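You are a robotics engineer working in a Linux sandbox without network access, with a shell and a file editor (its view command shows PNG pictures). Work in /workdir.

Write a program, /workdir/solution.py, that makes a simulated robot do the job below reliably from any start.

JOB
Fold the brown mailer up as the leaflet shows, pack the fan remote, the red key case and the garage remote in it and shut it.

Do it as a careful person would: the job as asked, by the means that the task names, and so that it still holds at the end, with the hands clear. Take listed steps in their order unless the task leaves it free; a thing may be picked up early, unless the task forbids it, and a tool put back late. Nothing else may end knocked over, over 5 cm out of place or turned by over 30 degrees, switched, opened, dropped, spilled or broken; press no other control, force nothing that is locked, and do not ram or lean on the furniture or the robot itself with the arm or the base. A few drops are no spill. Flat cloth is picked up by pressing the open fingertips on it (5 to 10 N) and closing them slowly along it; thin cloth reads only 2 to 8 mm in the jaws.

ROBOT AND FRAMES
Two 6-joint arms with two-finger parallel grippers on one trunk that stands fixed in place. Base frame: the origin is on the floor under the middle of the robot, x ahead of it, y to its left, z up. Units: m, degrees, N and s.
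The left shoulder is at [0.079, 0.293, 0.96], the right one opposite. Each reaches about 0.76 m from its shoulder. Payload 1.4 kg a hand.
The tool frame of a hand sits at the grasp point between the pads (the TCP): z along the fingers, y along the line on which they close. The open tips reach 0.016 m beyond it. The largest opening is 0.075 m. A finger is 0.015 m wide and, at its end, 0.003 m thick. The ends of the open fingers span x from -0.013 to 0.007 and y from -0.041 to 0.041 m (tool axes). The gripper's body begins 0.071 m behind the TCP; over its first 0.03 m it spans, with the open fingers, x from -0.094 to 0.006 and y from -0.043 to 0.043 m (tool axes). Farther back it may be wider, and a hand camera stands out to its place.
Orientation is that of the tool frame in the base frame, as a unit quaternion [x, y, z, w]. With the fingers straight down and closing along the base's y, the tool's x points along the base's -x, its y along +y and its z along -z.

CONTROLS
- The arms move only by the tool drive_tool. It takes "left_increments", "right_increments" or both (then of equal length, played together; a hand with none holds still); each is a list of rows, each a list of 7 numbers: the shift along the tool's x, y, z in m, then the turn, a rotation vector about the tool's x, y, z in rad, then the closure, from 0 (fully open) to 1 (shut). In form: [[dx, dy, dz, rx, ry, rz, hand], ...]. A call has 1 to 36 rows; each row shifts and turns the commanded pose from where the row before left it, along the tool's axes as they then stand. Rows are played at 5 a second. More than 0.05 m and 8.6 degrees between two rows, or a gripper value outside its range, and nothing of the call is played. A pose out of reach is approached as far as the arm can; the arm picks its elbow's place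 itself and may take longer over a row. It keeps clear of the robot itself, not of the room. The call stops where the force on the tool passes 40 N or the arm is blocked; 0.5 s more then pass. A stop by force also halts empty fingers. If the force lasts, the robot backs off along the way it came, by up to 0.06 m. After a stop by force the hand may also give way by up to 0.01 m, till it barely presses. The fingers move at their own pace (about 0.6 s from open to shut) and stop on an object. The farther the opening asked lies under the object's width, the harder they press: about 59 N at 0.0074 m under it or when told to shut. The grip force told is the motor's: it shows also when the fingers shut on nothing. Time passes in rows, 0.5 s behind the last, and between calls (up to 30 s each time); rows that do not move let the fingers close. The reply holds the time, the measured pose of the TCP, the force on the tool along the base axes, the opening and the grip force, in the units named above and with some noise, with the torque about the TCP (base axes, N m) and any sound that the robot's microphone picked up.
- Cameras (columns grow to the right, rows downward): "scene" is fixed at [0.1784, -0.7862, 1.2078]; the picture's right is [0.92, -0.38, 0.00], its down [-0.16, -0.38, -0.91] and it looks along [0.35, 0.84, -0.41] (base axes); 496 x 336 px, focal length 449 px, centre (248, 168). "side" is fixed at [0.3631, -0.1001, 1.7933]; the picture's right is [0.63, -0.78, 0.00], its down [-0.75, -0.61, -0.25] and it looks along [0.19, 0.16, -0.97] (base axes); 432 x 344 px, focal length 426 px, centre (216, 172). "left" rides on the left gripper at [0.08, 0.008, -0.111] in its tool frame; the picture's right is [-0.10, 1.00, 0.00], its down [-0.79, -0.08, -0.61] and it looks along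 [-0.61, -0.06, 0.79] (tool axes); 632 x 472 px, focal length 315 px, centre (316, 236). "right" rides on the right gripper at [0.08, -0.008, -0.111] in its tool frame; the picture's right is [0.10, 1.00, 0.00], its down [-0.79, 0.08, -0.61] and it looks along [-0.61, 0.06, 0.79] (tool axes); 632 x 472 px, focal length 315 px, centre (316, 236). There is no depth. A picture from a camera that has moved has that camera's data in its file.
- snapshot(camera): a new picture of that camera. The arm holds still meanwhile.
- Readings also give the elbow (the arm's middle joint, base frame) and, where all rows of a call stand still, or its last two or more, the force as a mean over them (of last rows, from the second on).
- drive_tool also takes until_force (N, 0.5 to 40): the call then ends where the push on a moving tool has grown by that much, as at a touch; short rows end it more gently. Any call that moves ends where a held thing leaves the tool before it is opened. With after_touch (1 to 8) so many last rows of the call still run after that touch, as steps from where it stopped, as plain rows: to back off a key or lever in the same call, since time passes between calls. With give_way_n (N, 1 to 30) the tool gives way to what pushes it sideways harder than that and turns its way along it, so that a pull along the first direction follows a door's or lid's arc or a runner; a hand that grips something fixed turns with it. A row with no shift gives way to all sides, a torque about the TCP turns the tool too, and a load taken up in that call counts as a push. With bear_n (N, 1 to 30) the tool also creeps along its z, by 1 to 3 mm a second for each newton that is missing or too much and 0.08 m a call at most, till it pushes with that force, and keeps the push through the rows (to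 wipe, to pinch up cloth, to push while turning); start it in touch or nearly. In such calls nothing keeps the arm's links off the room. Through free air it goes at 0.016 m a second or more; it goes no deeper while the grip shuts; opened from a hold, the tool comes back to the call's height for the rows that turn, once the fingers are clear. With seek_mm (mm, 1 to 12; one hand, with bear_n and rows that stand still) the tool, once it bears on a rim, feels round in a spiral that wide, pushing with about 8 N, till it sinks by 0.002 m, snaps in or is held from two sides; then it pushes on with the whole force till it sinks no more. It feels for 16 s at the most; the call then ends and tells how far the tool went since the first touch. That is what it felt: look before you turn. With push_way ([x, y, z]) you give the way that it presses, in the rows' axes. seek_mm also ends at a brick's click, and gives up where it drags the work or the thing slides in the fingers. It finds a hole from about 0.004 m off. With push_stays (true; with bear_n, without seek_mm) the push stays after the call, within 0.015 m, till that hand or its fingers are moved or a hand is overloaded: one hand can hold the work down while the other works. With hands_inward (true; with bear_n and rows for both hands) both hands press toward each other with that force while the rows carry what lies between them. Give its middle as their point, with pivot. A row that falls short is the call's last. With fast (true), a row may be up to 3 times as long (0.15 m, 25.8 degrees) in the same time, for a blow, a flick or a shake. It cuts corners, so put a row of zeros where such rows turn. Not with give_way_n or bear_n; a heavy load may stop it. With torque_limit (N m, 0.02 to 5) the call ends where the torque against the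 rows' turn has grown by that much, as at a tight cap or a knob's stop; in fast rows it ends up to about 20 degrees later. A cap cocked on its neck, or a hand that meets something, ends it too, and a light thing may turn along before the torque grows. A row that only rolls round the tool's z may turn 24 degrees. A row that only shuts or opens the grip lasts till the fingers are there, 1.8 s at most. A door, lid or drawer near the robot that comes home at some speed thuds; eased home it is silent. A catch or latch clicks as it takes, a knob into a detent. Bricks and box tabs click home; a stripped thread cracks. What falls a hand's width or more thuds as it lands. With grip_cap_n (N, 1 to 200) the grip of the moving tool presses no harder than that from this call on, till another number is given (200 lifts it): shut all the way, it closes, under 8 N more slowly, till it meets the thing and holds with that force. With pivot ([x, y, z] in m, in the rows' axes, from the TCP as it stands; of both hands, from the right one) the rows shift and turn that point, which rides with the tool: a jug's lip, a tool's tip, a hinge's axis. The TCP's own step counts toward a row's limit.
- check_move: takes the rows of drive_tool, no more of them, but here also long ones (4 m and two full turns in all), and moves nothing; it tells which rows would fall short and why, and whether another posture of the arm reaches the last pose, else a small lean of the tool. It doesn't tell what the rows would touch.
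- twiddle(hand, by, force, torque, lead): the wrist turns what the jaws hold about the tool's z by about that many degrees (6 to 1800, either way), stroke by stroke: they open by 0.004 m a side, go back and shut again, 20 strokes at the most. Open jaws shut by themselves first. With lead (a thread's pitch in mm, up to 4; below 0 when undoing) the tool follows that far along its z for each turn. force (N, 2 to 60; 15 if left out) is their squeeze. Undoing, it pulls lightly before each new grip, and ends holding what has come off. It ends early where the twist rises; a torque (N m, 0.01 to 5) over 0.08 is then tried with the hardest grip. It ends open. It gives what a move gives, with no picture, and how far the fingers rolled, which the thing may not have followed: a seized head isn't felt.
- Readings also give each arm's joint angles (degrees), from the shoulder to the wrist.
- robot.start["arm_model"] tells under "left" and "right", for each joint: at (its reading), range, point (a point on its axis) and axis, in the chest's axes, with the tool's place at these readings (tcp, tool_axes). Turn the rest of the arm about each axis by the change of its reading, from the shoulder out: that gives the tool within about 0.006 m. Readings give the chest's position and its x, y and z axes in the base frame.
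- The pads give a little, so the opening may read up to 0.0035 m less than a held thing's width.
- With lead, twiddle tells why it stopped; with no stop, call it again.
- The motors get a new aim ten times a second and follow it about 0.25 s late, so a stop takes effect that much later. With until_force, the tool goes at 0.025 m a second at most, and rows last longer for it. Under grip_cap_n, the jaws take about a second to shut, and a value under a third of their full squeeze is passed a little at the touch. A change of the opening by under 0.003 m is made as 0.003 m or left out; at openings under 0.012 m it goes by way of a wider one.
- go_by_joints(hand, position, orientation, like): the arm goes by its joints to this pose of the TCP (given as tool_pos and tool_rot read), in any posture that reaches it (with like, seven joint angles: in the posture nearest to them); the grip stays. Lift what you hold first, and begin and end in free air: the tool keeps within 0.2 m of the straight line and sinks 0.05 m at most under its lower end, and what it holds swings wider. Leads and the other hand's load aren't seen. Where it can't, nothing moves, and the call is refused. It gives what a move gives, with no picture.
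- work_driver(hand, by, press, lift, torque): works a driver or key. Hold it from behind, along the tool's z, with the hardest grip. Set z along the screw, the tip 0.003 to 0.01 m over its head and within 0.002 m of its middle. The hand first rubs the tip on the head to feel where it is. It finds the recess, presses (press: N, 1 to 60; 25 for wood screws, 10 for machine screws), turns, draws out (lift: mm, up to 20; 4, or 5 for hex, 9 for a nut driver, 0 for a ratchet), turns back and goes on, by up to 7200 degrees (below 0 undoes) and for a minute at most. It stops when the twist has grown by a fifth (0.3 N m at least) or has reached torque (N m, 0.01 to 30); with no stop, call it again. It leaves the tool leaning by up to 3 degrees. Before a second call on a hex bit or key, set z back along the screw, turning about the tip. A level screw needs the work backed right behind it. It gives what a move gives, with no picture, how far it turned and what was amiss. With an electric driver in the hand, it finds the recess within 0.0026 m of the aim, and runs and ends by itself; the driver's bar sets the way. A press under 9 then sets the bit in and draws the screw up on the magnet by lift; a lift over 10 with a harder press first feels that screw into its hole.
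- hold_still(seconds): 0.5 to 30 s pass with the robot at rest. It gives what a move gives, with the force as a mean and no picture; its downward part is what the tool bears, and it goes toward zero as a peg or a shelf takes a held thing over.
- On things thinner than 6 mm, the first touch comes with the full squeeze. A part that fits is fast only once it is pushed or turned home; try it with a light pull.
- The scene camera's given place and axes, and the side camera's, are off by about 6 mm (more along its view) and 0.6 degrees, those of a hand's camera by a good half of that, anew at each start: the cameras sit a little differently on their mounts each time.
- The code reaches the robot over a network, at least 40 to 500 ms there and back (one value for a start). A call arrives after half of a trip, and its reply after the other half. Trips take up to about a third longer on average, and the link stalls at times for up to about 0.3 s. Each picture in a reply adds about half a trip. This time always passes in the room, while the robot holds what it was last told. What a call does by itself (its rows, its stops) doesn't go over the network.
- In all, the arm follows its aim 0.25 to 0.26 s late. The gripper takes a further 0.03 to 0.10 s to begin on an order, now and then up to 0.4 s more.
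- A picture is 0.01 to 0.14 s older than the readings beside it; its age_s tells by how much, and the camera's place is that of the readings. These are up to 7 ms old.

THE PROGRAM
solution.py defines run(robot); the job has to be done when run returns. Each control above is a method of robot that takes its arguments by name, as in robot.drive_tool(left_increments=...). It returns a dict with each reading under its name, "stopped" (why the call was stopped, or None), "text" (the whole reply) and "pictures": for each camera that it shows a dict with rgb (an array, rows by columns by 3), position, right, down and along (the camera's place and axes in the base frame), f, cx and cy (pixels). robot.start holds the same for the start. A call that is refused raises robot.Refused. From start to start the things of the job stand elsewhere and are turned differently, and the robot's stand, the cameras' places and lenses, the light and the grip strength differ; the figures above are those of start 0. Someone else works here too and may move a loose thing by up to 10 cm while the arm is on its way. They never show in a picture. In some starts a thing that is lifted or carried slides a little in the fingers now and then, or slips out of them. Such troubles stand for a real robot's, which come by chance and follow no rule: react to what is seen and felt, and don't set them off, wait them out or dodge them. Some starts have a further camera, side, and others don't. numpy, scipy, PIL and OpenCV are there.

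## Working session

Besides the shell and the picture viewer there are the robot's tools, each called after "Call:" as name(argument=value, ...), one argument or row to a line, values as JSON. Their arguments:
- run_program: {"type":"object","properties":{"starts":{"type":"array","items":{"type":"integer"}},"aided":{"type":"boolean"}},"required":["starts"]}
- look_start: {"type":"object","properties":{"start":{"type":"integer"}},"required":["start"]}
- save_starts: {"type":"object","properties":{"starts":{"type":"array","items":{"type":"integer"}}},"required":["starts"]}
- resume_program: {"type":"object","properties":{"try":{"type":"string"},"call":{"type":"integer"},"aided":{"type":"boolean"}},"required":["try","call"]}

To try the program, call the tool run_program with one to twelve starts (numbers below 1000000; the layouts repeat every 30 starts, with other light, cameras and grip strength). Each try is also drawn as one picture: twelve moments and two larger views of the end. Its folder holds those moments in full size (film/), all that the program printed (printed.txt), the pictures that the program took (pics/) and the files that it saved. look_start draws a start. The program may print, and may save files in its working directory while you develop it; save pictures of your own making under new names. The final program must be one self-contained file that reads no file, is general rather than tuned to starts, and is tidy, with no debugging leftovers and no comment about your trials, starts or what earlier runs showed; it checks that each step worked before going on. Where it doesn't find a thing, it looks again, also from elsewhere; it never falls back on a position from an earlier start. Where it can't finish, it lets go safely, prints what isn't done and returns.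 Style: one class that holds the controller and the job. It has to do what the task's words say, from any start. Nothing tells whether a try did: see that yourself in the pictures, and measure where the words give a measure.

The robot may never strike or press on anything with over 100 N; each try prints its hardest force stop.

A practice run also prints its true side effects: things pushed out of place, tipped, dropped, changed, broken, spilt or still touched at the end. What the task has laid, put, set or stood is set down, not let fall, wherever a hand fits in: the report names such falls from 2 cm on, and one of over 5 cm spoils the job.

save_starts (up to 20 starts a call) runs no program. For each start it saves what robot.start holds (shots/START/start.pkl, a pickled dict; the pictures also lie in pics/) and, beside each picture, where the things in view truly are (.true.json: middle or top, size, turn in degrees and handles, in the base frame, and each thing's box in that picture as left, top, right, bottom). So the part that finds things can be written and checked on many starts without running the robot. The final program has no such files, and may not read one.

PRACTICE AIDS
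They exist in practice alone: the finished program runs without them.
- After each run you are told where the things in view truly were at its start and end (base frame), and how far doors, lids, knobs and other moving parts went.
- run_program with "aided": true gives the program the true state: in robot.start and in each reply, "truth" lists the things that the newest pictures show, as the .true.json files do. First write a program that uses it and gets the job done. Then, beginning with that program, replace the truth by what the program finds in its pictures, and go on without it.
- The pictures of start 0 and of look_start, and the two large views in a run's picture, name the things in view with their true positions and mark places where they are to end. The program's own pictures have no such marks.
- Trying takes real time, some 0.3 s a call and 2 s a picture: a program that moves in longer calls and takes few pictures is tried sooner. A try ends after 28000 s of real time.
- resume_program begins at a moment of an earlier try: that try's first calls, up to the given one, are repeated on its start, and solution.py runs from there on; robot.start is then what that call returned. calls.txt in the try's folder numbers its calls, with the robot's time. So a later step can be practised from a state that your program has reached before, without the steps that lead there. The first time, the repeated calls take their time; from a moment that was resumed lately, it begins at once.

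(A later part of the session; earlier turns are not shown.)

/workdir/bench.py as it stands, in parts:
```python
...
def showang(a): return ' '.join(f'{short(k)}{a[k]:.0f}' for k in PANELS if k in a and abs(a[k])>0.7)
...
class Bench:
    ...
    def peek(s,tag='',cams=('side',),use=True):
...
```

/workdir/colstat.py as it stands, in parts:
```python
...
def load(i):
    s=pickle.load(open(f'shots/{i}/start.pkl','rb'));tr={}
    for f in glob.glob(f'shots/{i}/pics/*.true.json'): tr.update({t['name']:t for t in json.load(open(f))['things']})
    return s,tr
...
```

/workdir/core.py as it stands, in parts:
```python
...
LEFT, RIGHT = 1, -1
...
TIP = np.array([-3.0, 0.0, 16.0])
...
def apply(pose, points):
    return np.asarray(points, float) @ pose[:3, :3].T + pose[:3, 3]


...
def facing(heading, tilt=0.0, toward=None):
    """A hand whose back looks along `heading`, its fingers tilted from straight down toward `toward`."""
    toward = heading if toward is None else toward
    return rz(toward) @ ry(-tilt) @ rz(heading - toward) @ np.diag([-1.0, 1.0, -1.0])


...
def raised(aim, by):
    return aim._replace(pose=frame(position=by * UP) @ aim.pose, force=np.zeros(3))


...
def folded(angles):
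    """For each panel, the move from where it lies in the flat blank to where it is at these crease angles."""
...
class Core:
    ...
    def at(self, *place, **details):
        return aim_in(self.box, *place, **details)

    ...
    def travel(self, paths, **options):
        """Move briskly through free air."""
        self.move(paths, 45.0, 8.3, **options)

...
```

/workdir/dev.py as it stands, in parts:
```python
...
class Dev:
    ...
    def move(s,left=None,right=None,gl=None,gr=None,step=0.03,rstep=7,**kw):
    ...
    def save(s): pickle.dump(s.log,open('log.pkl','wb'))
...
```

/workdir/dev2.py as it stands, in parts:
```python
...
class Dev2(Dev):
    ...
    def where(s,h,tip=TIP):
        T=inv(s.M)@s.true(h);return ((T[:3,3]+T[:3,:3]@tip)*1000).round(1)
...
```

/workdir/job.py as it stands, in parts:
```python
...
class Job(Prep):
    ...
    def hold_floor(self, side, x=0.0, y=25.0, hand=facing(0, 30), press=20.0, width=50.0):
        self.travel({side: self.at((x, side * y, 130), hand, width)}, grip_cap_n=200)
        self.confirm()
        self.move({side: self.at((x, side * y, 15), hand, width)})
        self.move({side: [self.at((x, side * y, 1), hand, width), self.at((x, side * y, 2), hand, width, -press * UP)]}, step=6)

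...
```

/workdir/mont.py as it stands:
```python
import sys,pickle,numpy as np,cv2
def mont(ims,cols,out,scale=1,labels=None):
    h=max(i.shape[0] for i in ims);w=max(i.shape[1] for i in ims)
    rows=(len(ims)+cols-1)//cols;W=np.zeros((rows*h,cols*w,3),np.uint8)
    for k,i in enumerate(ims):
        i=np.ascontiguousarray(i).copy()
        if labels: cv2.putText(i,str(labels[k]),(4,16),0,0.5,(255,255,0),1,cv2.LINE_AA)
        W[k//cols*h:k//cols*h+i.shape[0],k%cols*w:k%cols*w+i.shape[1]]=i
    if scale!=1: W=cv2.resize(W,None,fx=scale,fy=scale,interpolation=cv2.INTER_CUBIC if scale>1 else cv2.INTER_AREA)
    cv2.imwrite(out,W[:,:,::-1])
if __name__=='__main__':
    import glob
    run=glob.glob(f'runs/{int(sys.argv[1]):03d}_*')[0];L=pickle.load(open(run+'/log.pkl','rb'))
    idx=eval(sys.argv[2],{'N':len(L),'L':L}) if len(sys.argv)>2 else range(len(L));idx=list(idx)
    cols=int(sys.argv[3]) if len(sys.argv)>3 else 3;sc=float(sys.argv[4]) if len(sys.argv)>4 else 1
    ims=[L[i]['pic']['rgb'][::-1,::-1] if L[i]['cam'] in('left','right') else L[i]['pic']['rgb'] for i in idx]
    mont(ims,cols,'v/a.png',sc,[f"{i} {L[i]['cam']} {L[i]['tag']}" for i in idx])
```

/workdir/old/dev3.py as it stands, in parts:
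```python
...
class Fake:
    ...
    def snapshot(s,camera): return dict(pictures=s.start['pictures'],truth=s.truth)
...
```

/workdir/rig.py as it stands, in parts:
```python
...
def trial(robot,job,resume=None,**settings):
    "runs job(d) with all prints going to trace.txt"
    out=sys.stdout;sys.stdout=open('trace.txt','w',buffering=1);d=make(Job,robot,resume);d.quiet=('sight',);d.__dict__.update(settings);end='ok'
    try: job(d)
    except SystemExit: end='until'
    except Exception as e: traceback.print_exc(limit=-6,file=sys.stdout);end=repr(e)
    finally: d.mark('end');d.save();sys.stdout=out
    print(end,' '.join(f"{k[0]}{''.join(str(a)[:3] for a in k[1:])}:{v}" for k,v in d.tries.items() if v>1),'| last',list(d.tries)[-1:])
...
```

View /workdir/runs/076_start3/film.png

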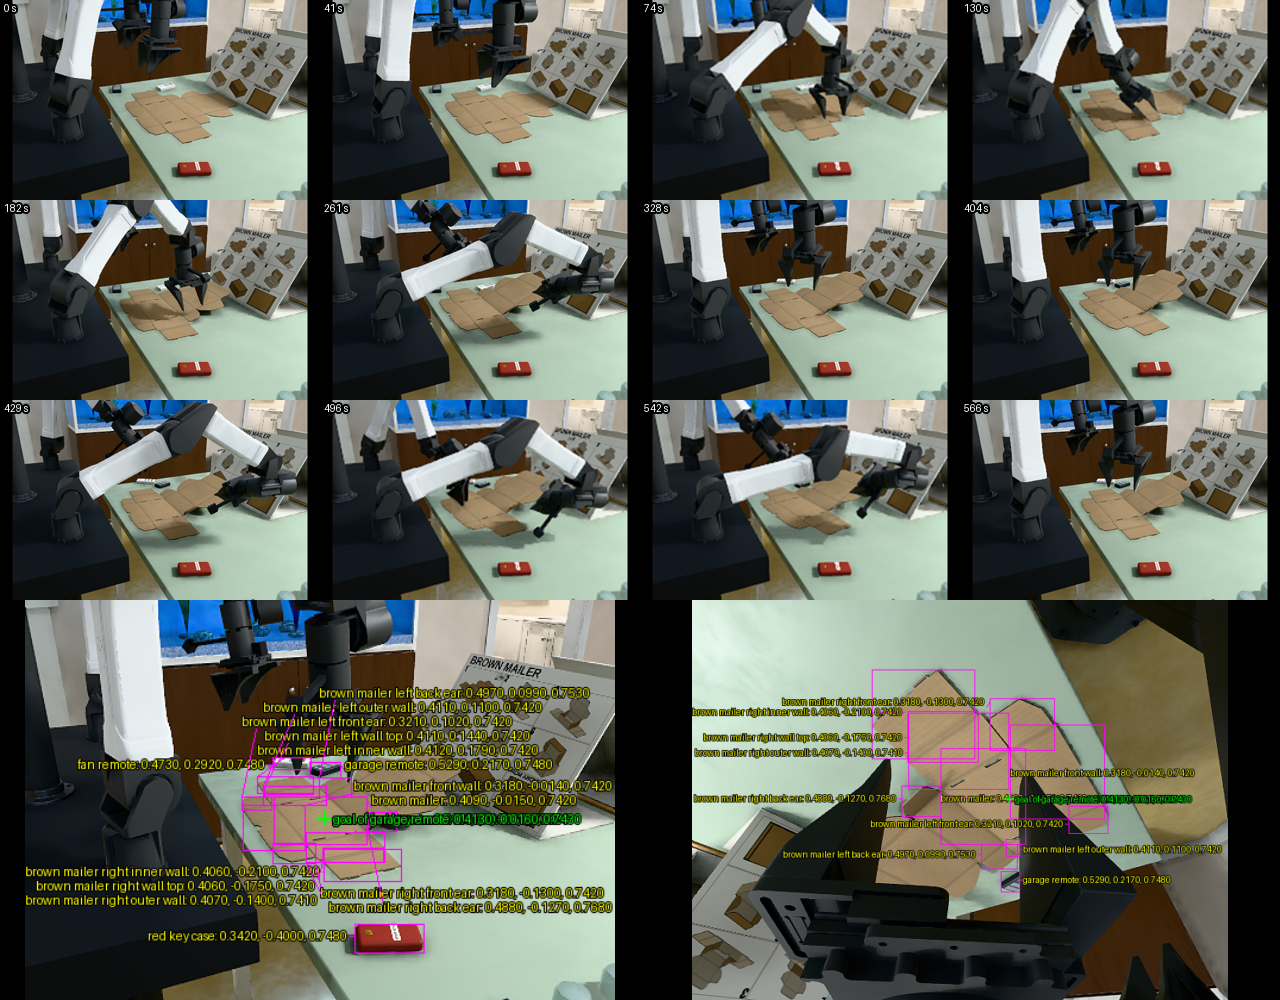

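```bash
cd /workdir && cut -c1-200 runs/076_start23/trace.txt | grep -v '^right_\|^chest' | head -150; python3 -c "
import pickle
from rig import *
for r,ts in (('076_start3',['05','06','07']),('076_start7',['04','05','06','07']),('076_start23',['05','06','07','08','09'])):
  for t in ts:
    s=pickle.load(open(f'runs/{r}/mark_{t}.pkl','rb'));print(r,t,showang(s['angles']))
"
```

```text
  WARN 15 UNREACH -3 ('right', array([22., 65., 46., 88., 93., -8.]))
  32 misfit {1: np.float64(0.5401198812351559), -1: np.float64(1.3418519763585115)}
  37 seek red key case [ 280.9 -341.8] 86
  37 seek fan remote [939.9 214.7] 22
  42 seek fan remote [942.9 214.8] 29
  47 seek fan remote [472.1 375. ] 92
  47 seek garage remote [277.1 280.2] 124
  47 edge 200.0 far 700.0 best 398
  47 box | err [0. 0.] 0.0
  47 red key case | err [ 0.  -1.3] -0.4
  47 fan remote | err [0.7 1. ] -0.0
  47 garage remote | err [-1.   0.7] 0.3
before (np.float64(1.6325218291996777), np.float64(0.6854139857059173)) [366.2 382.6 925.1] 44.0
relaxed (np.float64(0.0), np.float64(0.0)) [366.1 382.5 925. ] 48.9
, -0.4, -0.1]
parked (np.float64(1.763834605236063), np.float64(0.5728058855426523)) [331.9 234.  926.5] 50.6
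== 01 drag call 49 t 50.6 real 61
  60 [38] t63 q440 [374. -18.] -3  | err [ 0.6 -0.3] 0.0
== 02 drag call 60 t 62.8 real 82
  71 [46] t76 q421 [395. -14.] 1  | err [ 1.3 -0.4] 0.1
== 03 lift_back call 71 t 75.7 real 98
  86 . [54] pinch w 58.0 inside 1.3 -> 41.8: RBE4 d[2. 0.] 1 tilt 0
  94 [55] t109 q423 [394. -13.] 1 RBE4 | err [ 1.4 -1. ] -0.2
== 04 lift_back call 94 t 109.3 real 133
  106 . [63] pinch w 57.8 inside 1.3 -> 54.6: BW30 RBE18 d[-1.  1.] 0 tilt 0
  114 [64] t141 q353 [374. -11.] -6 RBE6 | err [1.6 0.1] -0.1
== 05 lift_back call 114 t 140.6 real 165
  129 . [72] pinch w 55.2 inside -1.5 -> 55.0: BW50 d[-3.  2.] -1 tilt 0
  137 [73] t171 q356 [373.  -9.] -7 RBE6 | err [1.4 0. ] 0.3
== 06 raise_back call 137 t 171.0 real 195
  148 . [80] back: RBE40 d[6. 6.] 6 tilt 0
  156 [81] t208 q324 [381.  -4.] -2 RBE40(-32) *RW0 | err [ 1.6 -0.1] -0.4
== 07 raise_back call 156 t 207.5 real 238
  167 . [88] back: RBE45 d[6. 4.] 4 tilt 0
  175 [89] t247 q290 [389.   0.] 3 RBE45(-35) | err [ 1.3 -0.2] 0.5
== 08 raise_back call 175 t 246.7 real 282
  WARN 182 STOOD -1 left
  186 . [96] back: BW96 LID3 RBE44 RW11 d[-12.  -6.] -6 tilt 1
  194 [97] t285 q312 [388.  -1.] 2 RBE44(-32) | err [1.4 0.1] 0.2
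== 09 lift_front call 194 t 284.9 real 319
  208 . [105] pinch w 58.4 inside -3.1 -> 58.2: FW32 RBE44 d[-3.  0.] -0 tilt 0
  WARN 211 UNREACH -8 ('right', array([ 39.,  52.,  64.,  88.,  74., -56.]))
  WARN 212 UNREACH -18 ('right', array([ 39.,  40.,  68.,  88.,  74., -54.]))
  216 [106] t318 q283 [385.  -1.] 2 RBE44(-31) | err [ 0.9 -0.1] 0.0
== 10 lift_front call 216 t 318.1 real 347
  231 . [114] pinch w 59.6 inside -0.5 -> 56.9: FW56 RBE44 d[-3. -1.] -0 tilt 0
  WARN 234 UNREACH -4 ('right', array([ 27.,  54.,  67.,  88.,  52., -64.]))
  WARN 235 UNREACH -13 ('right', array([ 27.,  41.,  72.,  88.,  52., -59.]))
  239 [115] t348 q290 [384.  -2.] 2 RBE44(-31) | err [1.4 0.1] -0.1
== 11 raise_front call 239 t 347.8 real 375
  251 . [123] front: FW107 RBE44 d[-1. -0.] 0 tilt 0
  259 [124] t381 q318 [384.  -2.] 2 RBE44(-29) | err [0.  0.2] -0.0
== 12 fold_ears 1 call 259 t 381.0 real 417
  271 . [132] ear: FW52 LFE141 RBE44 d[-0. -0.] 0 tilt 0
  276 . [133] ear: FW52 BW39 LFE82 LBE142 RBE44 d[-0. -1.] 0 tilt 0
  283 [134] t426 q442 [383.  -2.] 2 *LFE82 *LBE83 RBE44(-26) | err [-0.4  0.5] -0.0
== 13 fold_ears -1 call 283 t 426.1 real 474
  295 . [142] ear: RFE157 RBE44 d[0. 0.] 0 tilt 0
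  300 . [143] ear: RFE92 RBE144 d[0. 0.] 0 tilt 0
  307 [144] t471 q547 [384.  -2.] 2 LFE82 LBE83 *RFE92 *RBE84 | err [0.2 0.5] -0.0
== 14 lift_side -1 call 307 t 471.4 real 527
  320 . [151] pinch w 59.0 inside -2.5 -> 56.3: RI40 d[-0. -0.] 0 tilt 0
  328 [152] t504 q506 [378.   2.] -2 LFE82 LBE83 RFE92 RBE84 *RI16 RW6 | err [0.9 0.1] 0.2
== 15 raise_side -1 call 328 t 504.3 real 566
  344 . [160] side: RFE113 RBE107 RO103 RI20 d[0. 2.] 1 tilt 0
  351 [161] t541 q588 [379.   4.] -2 LFE82 LBE83 RFE92 RBE84 *RO58 *RI20 | err [0.9 0. ] -0.4
== 16 roll_side -1 call 351 t 541.3 real 608
  WARN 352 STOOD -3 right
  WARN 357 STOOD -1 right
  362 . [169] grips 2.1 2.5:  d[-1.  1.] 0 tilt 0
  371 [170] t571 q380 [379.   5.] -1 *FW90 *BW88 LFE82 LBE89 RI20 | err [ 1.5 -1. ] 0.1
  375 . [174] 265: RO90 RT98 RI62 d[-1.  1.] -0 tilt 0
  378 . [175] squeezed 12.6: LO1 RO90 RT71 RI109 d[-1.  2.] 1 tilt 0
  382 . [176] press 12 9.9: LBE84 RO90 RT80 RI101 d[9. 0.] 6 tilt 0
  384 . [177] press 19 9.9: LBE84 RO90 RT80 RI101 d[9. 0.] 6 tilt 0
  386 . [178] press 26 9.9: LBE84 RO90 RT80 RI101 d[9. 0.] 6 tilt 0
  388 . [179] seated: LBE84 RO90 RT82 RI98 d[9. 0.] 6 tilt 0
  395 [180] t609 q414 [391.   5.] 6 LFE75 LBE83(+3) *RFE90 *RBE90(-6) *RO90 *RT82(+27) *RI98(-22) RW6 | err [1.9 0. ] 0.9
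== 17 lift_side 1 call 395 t 609.1 real 743
  406 . [187] pinch w 58.2 inside -3.8 -> 56.7: LFE83 LI38 RT82 d[-3.  2.] -1 tilt 0
  414 [188] t646 q401 [391.  -2.] 8 LFE82(-5) LBE83 *LI15(-3) RT82(+8) RI98(-8) RW6 | err [ 1.4 -0.8] 0.2
== 18 shift call 414 t 645.5 real 785
  431 [196] t663 q369 [395. -13.] 0 LFE82(-6) LBE83 LI15 RT82(+8) RI98(-8) RW6 | err [0.6 0. ] 0.2
== 19 raise_side 1 call 431 t 663.4 real 809
  450 . [204] side: LFE90 LBE90 LO90 LI19 RT82 RI98 d[ 4. -9.] -2 tilt 0
  458 [205] t704 q394 [399. -17.] -1 LFE86(-9) LBE86 *LO49 *LI19 RT82(+8) RI98(-8) RW6 | err [ 0.4 -0.5] -0.3
== 20 roll_side 1 call 458 t 703.5 real 865
  473 . [213] 265: LFE90 LBE90 LO90 LT99 LI58 RT82 RI99 d[-0.  3.] 0 tilt 0
  476 . [214] squeezed 12.0: LFE90 LBE90 LO90 LT69 LI111 RT82 RI98 d[-0. -0.] -1 tilt 0
  ! 479 heard: click, click
  480 . [215] press 12 9.5: LFE90 LBE90 LO90 LT83 LI97 RT82 RI98 d[ 7. -2.] -4 tilt 0
  482 . [216] seated: LFE90 LBE90 LO90 LT91 LI88 RT82 RI98 d[ 7. -2.] -4 tilt 0
  490 [217] t753 q356 [409. -18.] -5 *LFE90(+10) *LBE90(+31) *LO90 *LT91(-9) *LI88(+10) RT82(+8) RI98(-8) RW6 | err [ 0.2 -0.1] -0.2
== 21 pack red key case call 490 t 752.6 real 941
  495 hover red key case 47 0.3 -0.6 | err [ 0.3 -1.5] -1.0
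  502 held red key case 30 [-3.1 -1.4] -1
  515 [226] t786 q311 [408. -20.] -4 RT82(+8) RI98(-8) RW6 | err [ 1.2 -0.2] 0.8
  519 locate red key case [397.8 -73.4] 25 | err [ 3.4 -3.6] -1.6
== 22 pack fan remote call 519 t 786.4 real 974
  523 hover fan remote 44 2.2 -0.4 | err [2.9 0.7] -0.5
  529 held fan remote 26 [-0.7 -0. ] -0
  540 [238] t814 q311 [407. -18.] -5 RT82(+8) RI98(-8) RW6 | err [ 0.9 -0.2] 0.6
  544 locate fan remote [380.7  25.5] 0 | err [-26.9  -9.7] -65.4
  549 seek fan remote [962.6 214.7] 1
  554 seek fan remote [942.8 212.1] 20
  559 seek fan remote [942.5 212.1] 30
Traceback (most recent call last):
  File "/workdir/job.py", line 484, in work
    self.take_step(*step)
    ~~~~~~~~~~~~~~^^^^^^^
  File "/workdir/rig.py", line 60, in take_step
    s.mark(f"{sum(s.tries.values()):02d}",step);super().take_step(*step)
                                                ~~~~~~~~~~~~~~~~~^^^^^^^
  File "/workdir/job.py", line 475, in take_step
    self.locate(*arguments)
    ~~~~~~~~~~~^^^^^^^^^^^^
  File "/workdir/rig.py", line 63, in locate
    if not s.dry: super().locate(name)
                  ~~~~~~~~~~~~~~^^^^^^
  File "/workdir/prep.py", line 172, in locate
    self.seek(name)
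    ~~~~~~~~~^^^^^^
  File "/workdir/prep.py", line 131, in seek
    raise RuntimeError(f'the {name} was not found')
RuntimeError: the fan remote was not found
== end call 559 t 826.5 real 1021
076_start3 05 BW13 LBE1 LO-1 LI1 RFE1 RBE1 RW-2
076_start3 06 BW21 TF-1 LBE1 LO-1 LI1 RFE1 RBE2 RW-1
076_start3 07 BW23 LID-1 TF-2 RBE3 RW-1
076_start7 04 FW-2 BW19 LFE1 LBE-1 LO-2 LT1 LI2 LW-1 RFE2 RBE3 RO-1 RT1 RI1
076_start7 05 FW-2 BW23 LID-1 TF1 LFE2 LBE-2 LO-2 LT1 LI2 RFE1 RBE6 RO-1 RT2 RI2
076_start7 06 FW-2 BW23 LID-2 TF1 LFE2 LBE-2 LO-2 LT1 LI2 RFE1 RBE8 RO-1 RT1 RI2 RW1
076_start7 07 BW23 LID-2 TF1 LFE1 LBE-2 LO-2 LT2 LI3 LW-1 RBE11 RO-1 RT1 RI1 RW1
076_start23 05 BW8 LBE-1 LO-1 LI1 LW-1 RBE4 RT1
076_start23 06 BW18 LID1 LBE-1 LO-1 LI1 LW-1 RBE5 RT1
076_start23 07 BW22 LID-1 TF1 LBE-2 LI1 LW-2 RBE8 RO-1 RT2 RI1 RW-1
076_start23 08 BW22 LID-2 TF1 LBE-3 LO-1 LI1 LW-3 RBE10 RO-1 RT2 RI2 RW-2
076_start23 09 BW52 LID-4 TF1 LBE-2 LI1 LW-3 RBE12 RT2 RI1 RW3
```

```bash
cd /workdir && cat bench.py | head -70; cat zoom.py logs.py ed.py; cat > solution.py <<'E'
import sys; sys.path.insert(0,'/workdir')
from rig import *
def job(self):
        def aim(angle, force=0.0, out=76.0, under=3.0):
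            pose, share = folded({'back': angle})['lid'], np.clip((angle - 24) / 86, 0, 1)
            hand = facing(10 + 70 * share, 70 - 4 * share, 84 + 4 * share)
            tip = apply(pose, (138, -out, -under))
            return self.at((*tip[:2], max(17, tip[2])), hand, 0, force * pose[:3, 2], point=TIP)
        def pk(t):
            self.peek(t+f' {self.where(RIGHT)}');self.robot.snapshot(camera='right')
        start = self.angles['back']
        self.travel({RIGHT: raised(aim(start, 0, 175, 12), 90)})
        self.hold_floor(LEFT, -38, 50, facing(-45, 42), 16, 40)
        self.move({RIGHT: aim(start, 0, 175, 12)});pk('out')
        self.move({RIGHT: [aim(start, 0, 110, 12)]},step=14);pk('110')
        self.move({RIGHT: [aim(start, 0, 76, 12)]},step=14);pk('76')
        for a in (32,46,60):
            self.move({RIGHT: [aim(a, a/32)]},step=14);pk(str(a))
def run(robot): trial(robot,job,('076_start3','06'),peeks=2)
E
```

```text
"development wrapper: truth, logs, checkpoints, offline dry runs"
import pickle,json,glob,os,sys
from core import *
np.set_printoptions(precision=1,suppress=True,linewidth=170)
OFF={3:{1:[0.51,-0.31,1.04,-2.05,0.21,0.42,-1.6,0.3,3.2,0.96,-0.52],-1:[-0.88,-0.58,0.9,3.96,-1.88,1.69,18.6,-0.2,-0.6,-0.83,0.03]},
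     8:{1:[0.15,-0.02,0.53,1.26,0.92,1.82,6.2,-2.2,0.2,0.72,-0.58],-1:[0.35,-1.02,1.47,-1.47,1.46,-1.88,0,4.4,-0.9,-0.45,-0.29]}}
NAMES={'front wall':'front','back wall':'back','lid':'lid','tuck flap':'flap'}
for s_,n_ in HAND.items():
    for a_,b_ in (('front ear','front ear'),('back ear','back ear'),('outer wall','outer'),('wall top','top'),('inner wall','inner'),('lid wing','wing')): NAMES[f'{n_} {a_}']=(b_,s_)
def short(k): return {'front':'FW','back':'BW','lid':'LID','flap':'TF'}[k] if isinstance(k,str) else 'LR'[k[1]<0]+{'front ear':'FE','back ear':'BE','outer':'O','top':'T','inner':'I','wing':'W'}[k[0]]
def showang(a): return ' '.join(f'{short(k)}{a[k]:.0f}' for k in PANELS if k in a and abs(a[k])>0.7)
def spheres(c,side,q,width):
    T,P,A=c.forward(side,q);w=width/2
    S=[(P[2]+(P[3]-P[2])*t,22,'fore') for t in np.linspace(0,0.9,8)]+[(P[3],53,'w1'),(P[4]+A[4]*side*28,37,'w2')]
    L=[((-44,0,z),27,'roll') for z in np.linspace(-210,-100,5)]+[((x,y,-80),9,'plate') for x in np.linspace(-85.5,-2.5,5) for y in np.linspace(-41,41,5)]
    for s in(-1,1): L+=[((-3,s*w,5),8,'tip'),((-36,s*(w+17),-45),11,'fing')]
    L+=[((90,8*side,-112),16,'cam'),((30,8*side,-115),8,'boom')]
    S+=[(apply(T,p),r,n) for p,r,n in L]
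    return np.array([s[0] for s in S]),np.array([s[1] for s in S]),[s[2] for s in S]
def hand_points(side,width):
    P=[];N=[]
    for f in(-1,1):
        for t in np.linspace(0.15,1,10):
            for u in np.linspace(0,1,5):
                for v in(0,1): P.append([4-u*(12+67*t),f*(width/2+v*(3+23*t)),16-76*t]);N.append(f'fing{f:+d}')
    for x in np.linspace(-94,6,8):
        for y in np.linspace(-43,43,7):
            for z in(-71,-100): P.append([x,y,z]);N.append('plate')
    for z in np.linspace(-100,-200,6):
        for a in np.arange(0,6.28,0.7): P.append([-44+29*np.cos(a),29*np.sin(a),z]);N.append('motor')
    for x in np.linspace(6,80,8): P.append([x,8*side,-115]);N.append('boom')
    for d in np.r_[np.eye(3),-np.eye(3)]: P.append(np.array([88,8*side,-114])+12*d);N.append('cam')
    return np.array(P),N
def panel_gap(P,angles):
    "distance of points (box frame) to each panel"
    out={}
    for k,T in folded(angles).items():
        X=apply(inverse(T),P);poly=np.array(PANELS[k][3],float);a=poly;b=np.roll(poly,-1,0);e=b-a
        d=X[:,None,:2]-a;t=np.clip((d*e).sum(2)/(e*e).sum(1),0,1);dist=np.linalg.norm(d-t[...,None]*e,axis=2).min(1)
        ins=(((a[:,1]>X[:,None,1])!=(b[:,1]>X[:,None,1]))&(d[...,0]<e[:,0]*d[...,1]/np.where(e[:,1]==0,1e-9,e[:,1]))).sum(1)%2==1
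        out[k]=np.hypot(np.where(ins,0,dist),X[:,2]-1.5)-1.5
    return out
class Counter:
    def __init__(s,robot,n=0): s.r=robot;s.n=n;s.start=robot.start;s.Refused=getattr(robot,'Refused',RuntimeError)
    def __getattr__(s,k):
        f=getattr(s.r,k)
        def g(**a):
            s.n+=1;r=f(**a)
            if r.get('stopped'): print('  STOP',s.n,r['stopped'])
            for l in r.get('text','').split('\n'):
                if 'sound' in l or 'heard' in l or 'out of reach' in l: print('  !',s.n,l[:200])
            return r
        return g
class Bench:
    dry=False
    def begin(s,robot,start,resume=None):
        s.log=[];s.worst={};s.truth={}
        if resume:
            run,tag=resume;st=pickle.load(open(glob.glob(f'/workdir/runs/{run:03d}_*/mark_{tag}.pkl')[0],'rb'));n=st.pop('calls');st.pop('dry',0);st.pop('settle',0);s.__dict__.update(st);s.robot=Counter(robot,n)
            if s.dry: robot.T={h:s.command[h].copy() for h in SIDES}
            return
        s.base_init(Counter(robot))
        if start in OFF:
            for h in SIDES:
                o=OFF[start][h];p=s.chain[h]['points'][0];s.offset[h]=np.radians(o[:6]);s.mount[h]=frame(position=p+o[6:9])@frame(spin(np.radians(o[9:]+[0])))@frame(position=-p);s.take_over(h)
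            s.peek('start')
    def mark(s,tag):
        if s.dry: print('== mark',tag);return
        st={k:v for k,v in s.__dict__.items() if k not in('robot','log')};st['calls']=s.robot.n
        pickle.dump(st,open(f'mark_{tag}.pkl','wb'));print('== mark',tag,'call',s.robot.n)
"zoom.py 075_3 '[idx]' cols half_mm '[dx,dy,dz]' ; half 0 = whole pictures"
import sys,cv2,numpy as np
from mont import mont
from logs import load
L=load(sys.argv[1]);idx=list(eval(sys.argv[2],{'N':len(L)}));cols=int(sys.argv[3]);half=float(sys.argv[4])/1000 if len(sys.argv)>4 else 0.15
off=np.array(eval(sys.argv[5]))/1000 if len(sys.argv)>5 else np.array([0,0,0.05]);ims=[]
for i in idx:
    p=L[i]['pic'];c=[t['centre'] for e in L[:i+1] for t in e['truth'] or [] if t['name']=='brown mailer']
    if half==0: im=cv2.resize(p['rgb'],(440,330),interpolation=cv2.INTER_AREA)
    else:
        X=np.array([*c[-1][:2],0.74])+off-np.array(p['position']);d=X@p['along'];u=np.array([X@p['right'],X@p['down']])/d*p['f']+[p['cx'],p['cy']];r=half/d*p['f']
        k=400/(2*r);im=cv2.warpAffine(p['rgb'],np.array([[k,0,200-k*u[0]],[0,k,165-k*u[1]]]),(400,330),flags=cv2.INTER_CUBIC)
    if L[i]['cam'] in('left','right'): im=im[::-1,::-1]
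    ims.append((255*(im/255.)**0.7).astype(np.uint8))
mont(ims,cols,'v/a.png',1,[f"{i} {L[i]['cam']}" for i in idx])
import pickle,glob,cv2,os
class Pic(dict):
    def __missing__(s,k): return cv2.imread(s['file'])[:,:,::-1].copy()
def folder(run): return sorted(glob.glob(f'/workdir/runs/{run}*' if '_' not in run else '/workdir/runs/'+run.replace('_','_start')))[0]
def load(run):
    "run: '075_3' = try 75, start 3"
    f=folder(run);L=pickle.load(open(f+'/log.pkl','rb'));F=sorted(glob.glob(f+'/pics/*.png'),key=lambda p:int(os.path.basename(p).split('_')[0]))
    for e,p in zip(L,F[-len(L):]): e['pic']=Pic(e['pic'],file=p);assert p.endswith(e['cam']+'.png'),(p,e['cam'])
    return L
def sub(f,a,b):
    s=open('/workdir/'+f).read();assert s.count(a)==1,(f,a,s.count(a));open('/workdir/'+f,'w').write(s.replace(a,b))
def between(f,a,b,new):
    s=open('/workdir/'+f).read();i=s.index(a);j=s.index(b,i) if b else len(s);open('/workdir/'+f,'w').write(s[:i]+new+s[j:])
```

Call:
resume_program(
  try="076_start3",
  call=141,
  aided=true,
)

```text
start 3: the program ran to its end; ended at 240 s after 31 calls; force stops 0; side effects: parcel is still touched; parcel right back ear is still touched; picture: runs/077_start3/film.png
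truly, at the start (base frame, m): brown mailer middle [0.422, -0.046, 0.741], turned -88.0 degrees; fan remote middle [0.529, 0.18, 0.748], turned -78.0 degrees; brown mailer inside top [0.426, -0.046, 0.743], turned -88.0 degrees; red key case middle [0.342, -0.4, 0.748], turned 69.0 degrees; garage remote middle [0.316, 0.246, 0.748], turned 164.0 degrees; brown mailer right front ear middle [0.337, -0.165, 0.741], turned to -0.0 degrees (shut 90.0, open 0.0); brown mailer front wall middle [0.332, -0.049, 0.741], turned to 0.0 degrees (shut 90.0, open 0.0); brown mailer left front ear middle [0.328, 0.067, 0.741], turned to -0.0 degrees (shut 90.0, open 0.0); brown mailer right outer wall middle [0.427, -0.171, 0.741], turned to -0.0 degrees (shut 90.0, open 0.0); brown mailer right wall top middle [0.428, -0.206, 0.741], turned to 0.0 degrees (shut 90.0, open 0.0); brown mailer left wall top middle [0.416, 0.114, 0.741], turned to 0.0 degrees (shut 90.0, open 0.0); brown mailer left outer wall middle [0.417, 0.079, 0.741], turned to -0.0 degrees (shut 90.0, open 0.0); brown mailer left inner wall middle [0.415, 0.148, 0.741], turned to 0.0 degrees (shut 90.0, open 0.0); brown mailer right inner wall middle [0.429, -0.24, 0.741], turned to 0.0 degrees (shut 90.0, open 0.0); brown mailer right back ear middle [0.515, -0.159, 0.741], turned to 0.0 degrees (shut 90.0, open 0.0); brown mailer back wall middle [0.513, -0.042, 0.741], turned to -0.0 degrees (shut 90.0, open 0.0)
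truly, at the end (base frame, m): brown mailer middle [0.408, -0.011, 0.743], turned -88.0 degrees; fan remote middle [0.529, 0.18, 0.748], turned -78.0 degrees; brown mailer inside top [0.411, -0.011, 0.745], turned -88.0 degrees; red key case middle [0.342, -0.4, 0.748], turned 69.0 degrees; garage remote middle [0.316, 0.246, 0.748], turned 164.0 degrees; brown mailer right back ear middle [0.474, -0.118, 0.78], turned to 42.9 degrees (shut 90.0, open 0.0); brown mailer right lid wing middle [0.544, -0.112, 0.841], turned to -0.0 degrees (shut 90.0, open 0.0); brown mailer left front ear middle [0.315, 0.102, 0.742], turned to 0.7 degrees (shut 90.0, open 0.0); brown mailer front wall middle [0.317, -0.014, 0.742], turned to 1.1 degrees (shut 90.0, open 0.0); brown mailer left outer wall middle [0.404, 0.114, 0.743], turned to 0.8 degrees (shut 90.0, open 0.0); brown mailer right outer wall middle [0.411, -0.136, 0.744], turned to 0.0 degrees (shut 90.0, open 0.0); brown mailer left wall top middle [0.403, 0.149, 0.743], turned to 0.1 degrees (shut 90.0, open 0.0); brown mailer right wall top middle [0.412, -0.171, 0.745], turned to 0.3 degrees (shut 90.0, open 0.0); brown mailer back wall middle [0.486, -0.008, 0.77], turned to 51.3 degrees (shut 90.0, open 0.0); brown mailer lid middle [0.54, -0.006, 0.84], turned to -0.1 degrees (shut 90.0, open 0.0); brown mailer right inner wall middle [0.413, -0.205, 0.745], turned to 0.0 degrees (shut 90.0, open 0.0)
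truly, parts that move: brown mailer right front ear turns from 90 (shut) to 0 (open) degrees: -0 at the start, -0 to 0.5 on the way, 0.4 at the end; brown mailer front wall turns from 90 (shut) to 0 (open) degrees: 0 at the start, 0 to 1.1 on the way, 1.1 at the end; brown mailer left front ear turns from 90 (shut) to 0 (open) degrees: -0 at the start, -0 to 0.7 on the way, 0.7 at the end; brown mailer right outer wall turns from 90 (shut) to 0 (open) degrees: -0 at the start, -0 to -0 on the way, 0 at the end; brown mailer right wall top turns from 90 (shut) to 0 (open) degrees: 0 at the start, 0 to 0.3 on the way, 0.3 at the end; brown mailer left wall top turns from 90 (shut) to 0 (open) degrees: 0 at the start, 0 to 0.1 on the way, 0.1 at the end; brown mailer left outer wall turns from 90 (shut) to 0 (open) degrees: -0 at the start, -0 to 0.8 on the way, 0.8 at the end; brown mailer left inner wall turns from 90 (shut) to 0 (open) degrees: 0 at the start, 0 to 0 on the way, -0 at the end
ok lift_back:4 | last [('raise_back',)]
```

```bash
cd /workdir && cat runs/077_start3/trace.txt; python3 zoom.py 077_3 "range(N-18,N)" 6 130 "[110,-90,40]"; python3 -c "
from PIL import Image
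i=Image.open('/workdir/v/a.png');i.resize((i.width*3//4,i.height*3//4),Image.LANCZOS).save('/workdir/v/a.png')"
```

```text
  151 . [3] out [ 137.6 -176.7   17.4]:  d[ 1. -0.] 0 tilt 0
  155 . [6] 110 [ 134.2 -110.5   14.4]:  d[-0. -0.] 0 tilt 0
  159 . [9] 76 [138.  -84.4  10.5]:  d[4. 3.] 3 tilt 0
  163 . [12] 32 [128.6 -83.5  32.6]: BW39 RBE13 d[5. 4.] 4 tilt 0
  167 . [15] 46 [117.4 -86.2  45.3]: BW49 RBE17 RW3 d[6. 4.] 4 tilt 1
  171 . [18] 60 [104.6 -85.1  57.7]: BW51 RBE43 d[6. 4.] 4 tilt 1
== end call 172 t 238.2 real 35
```

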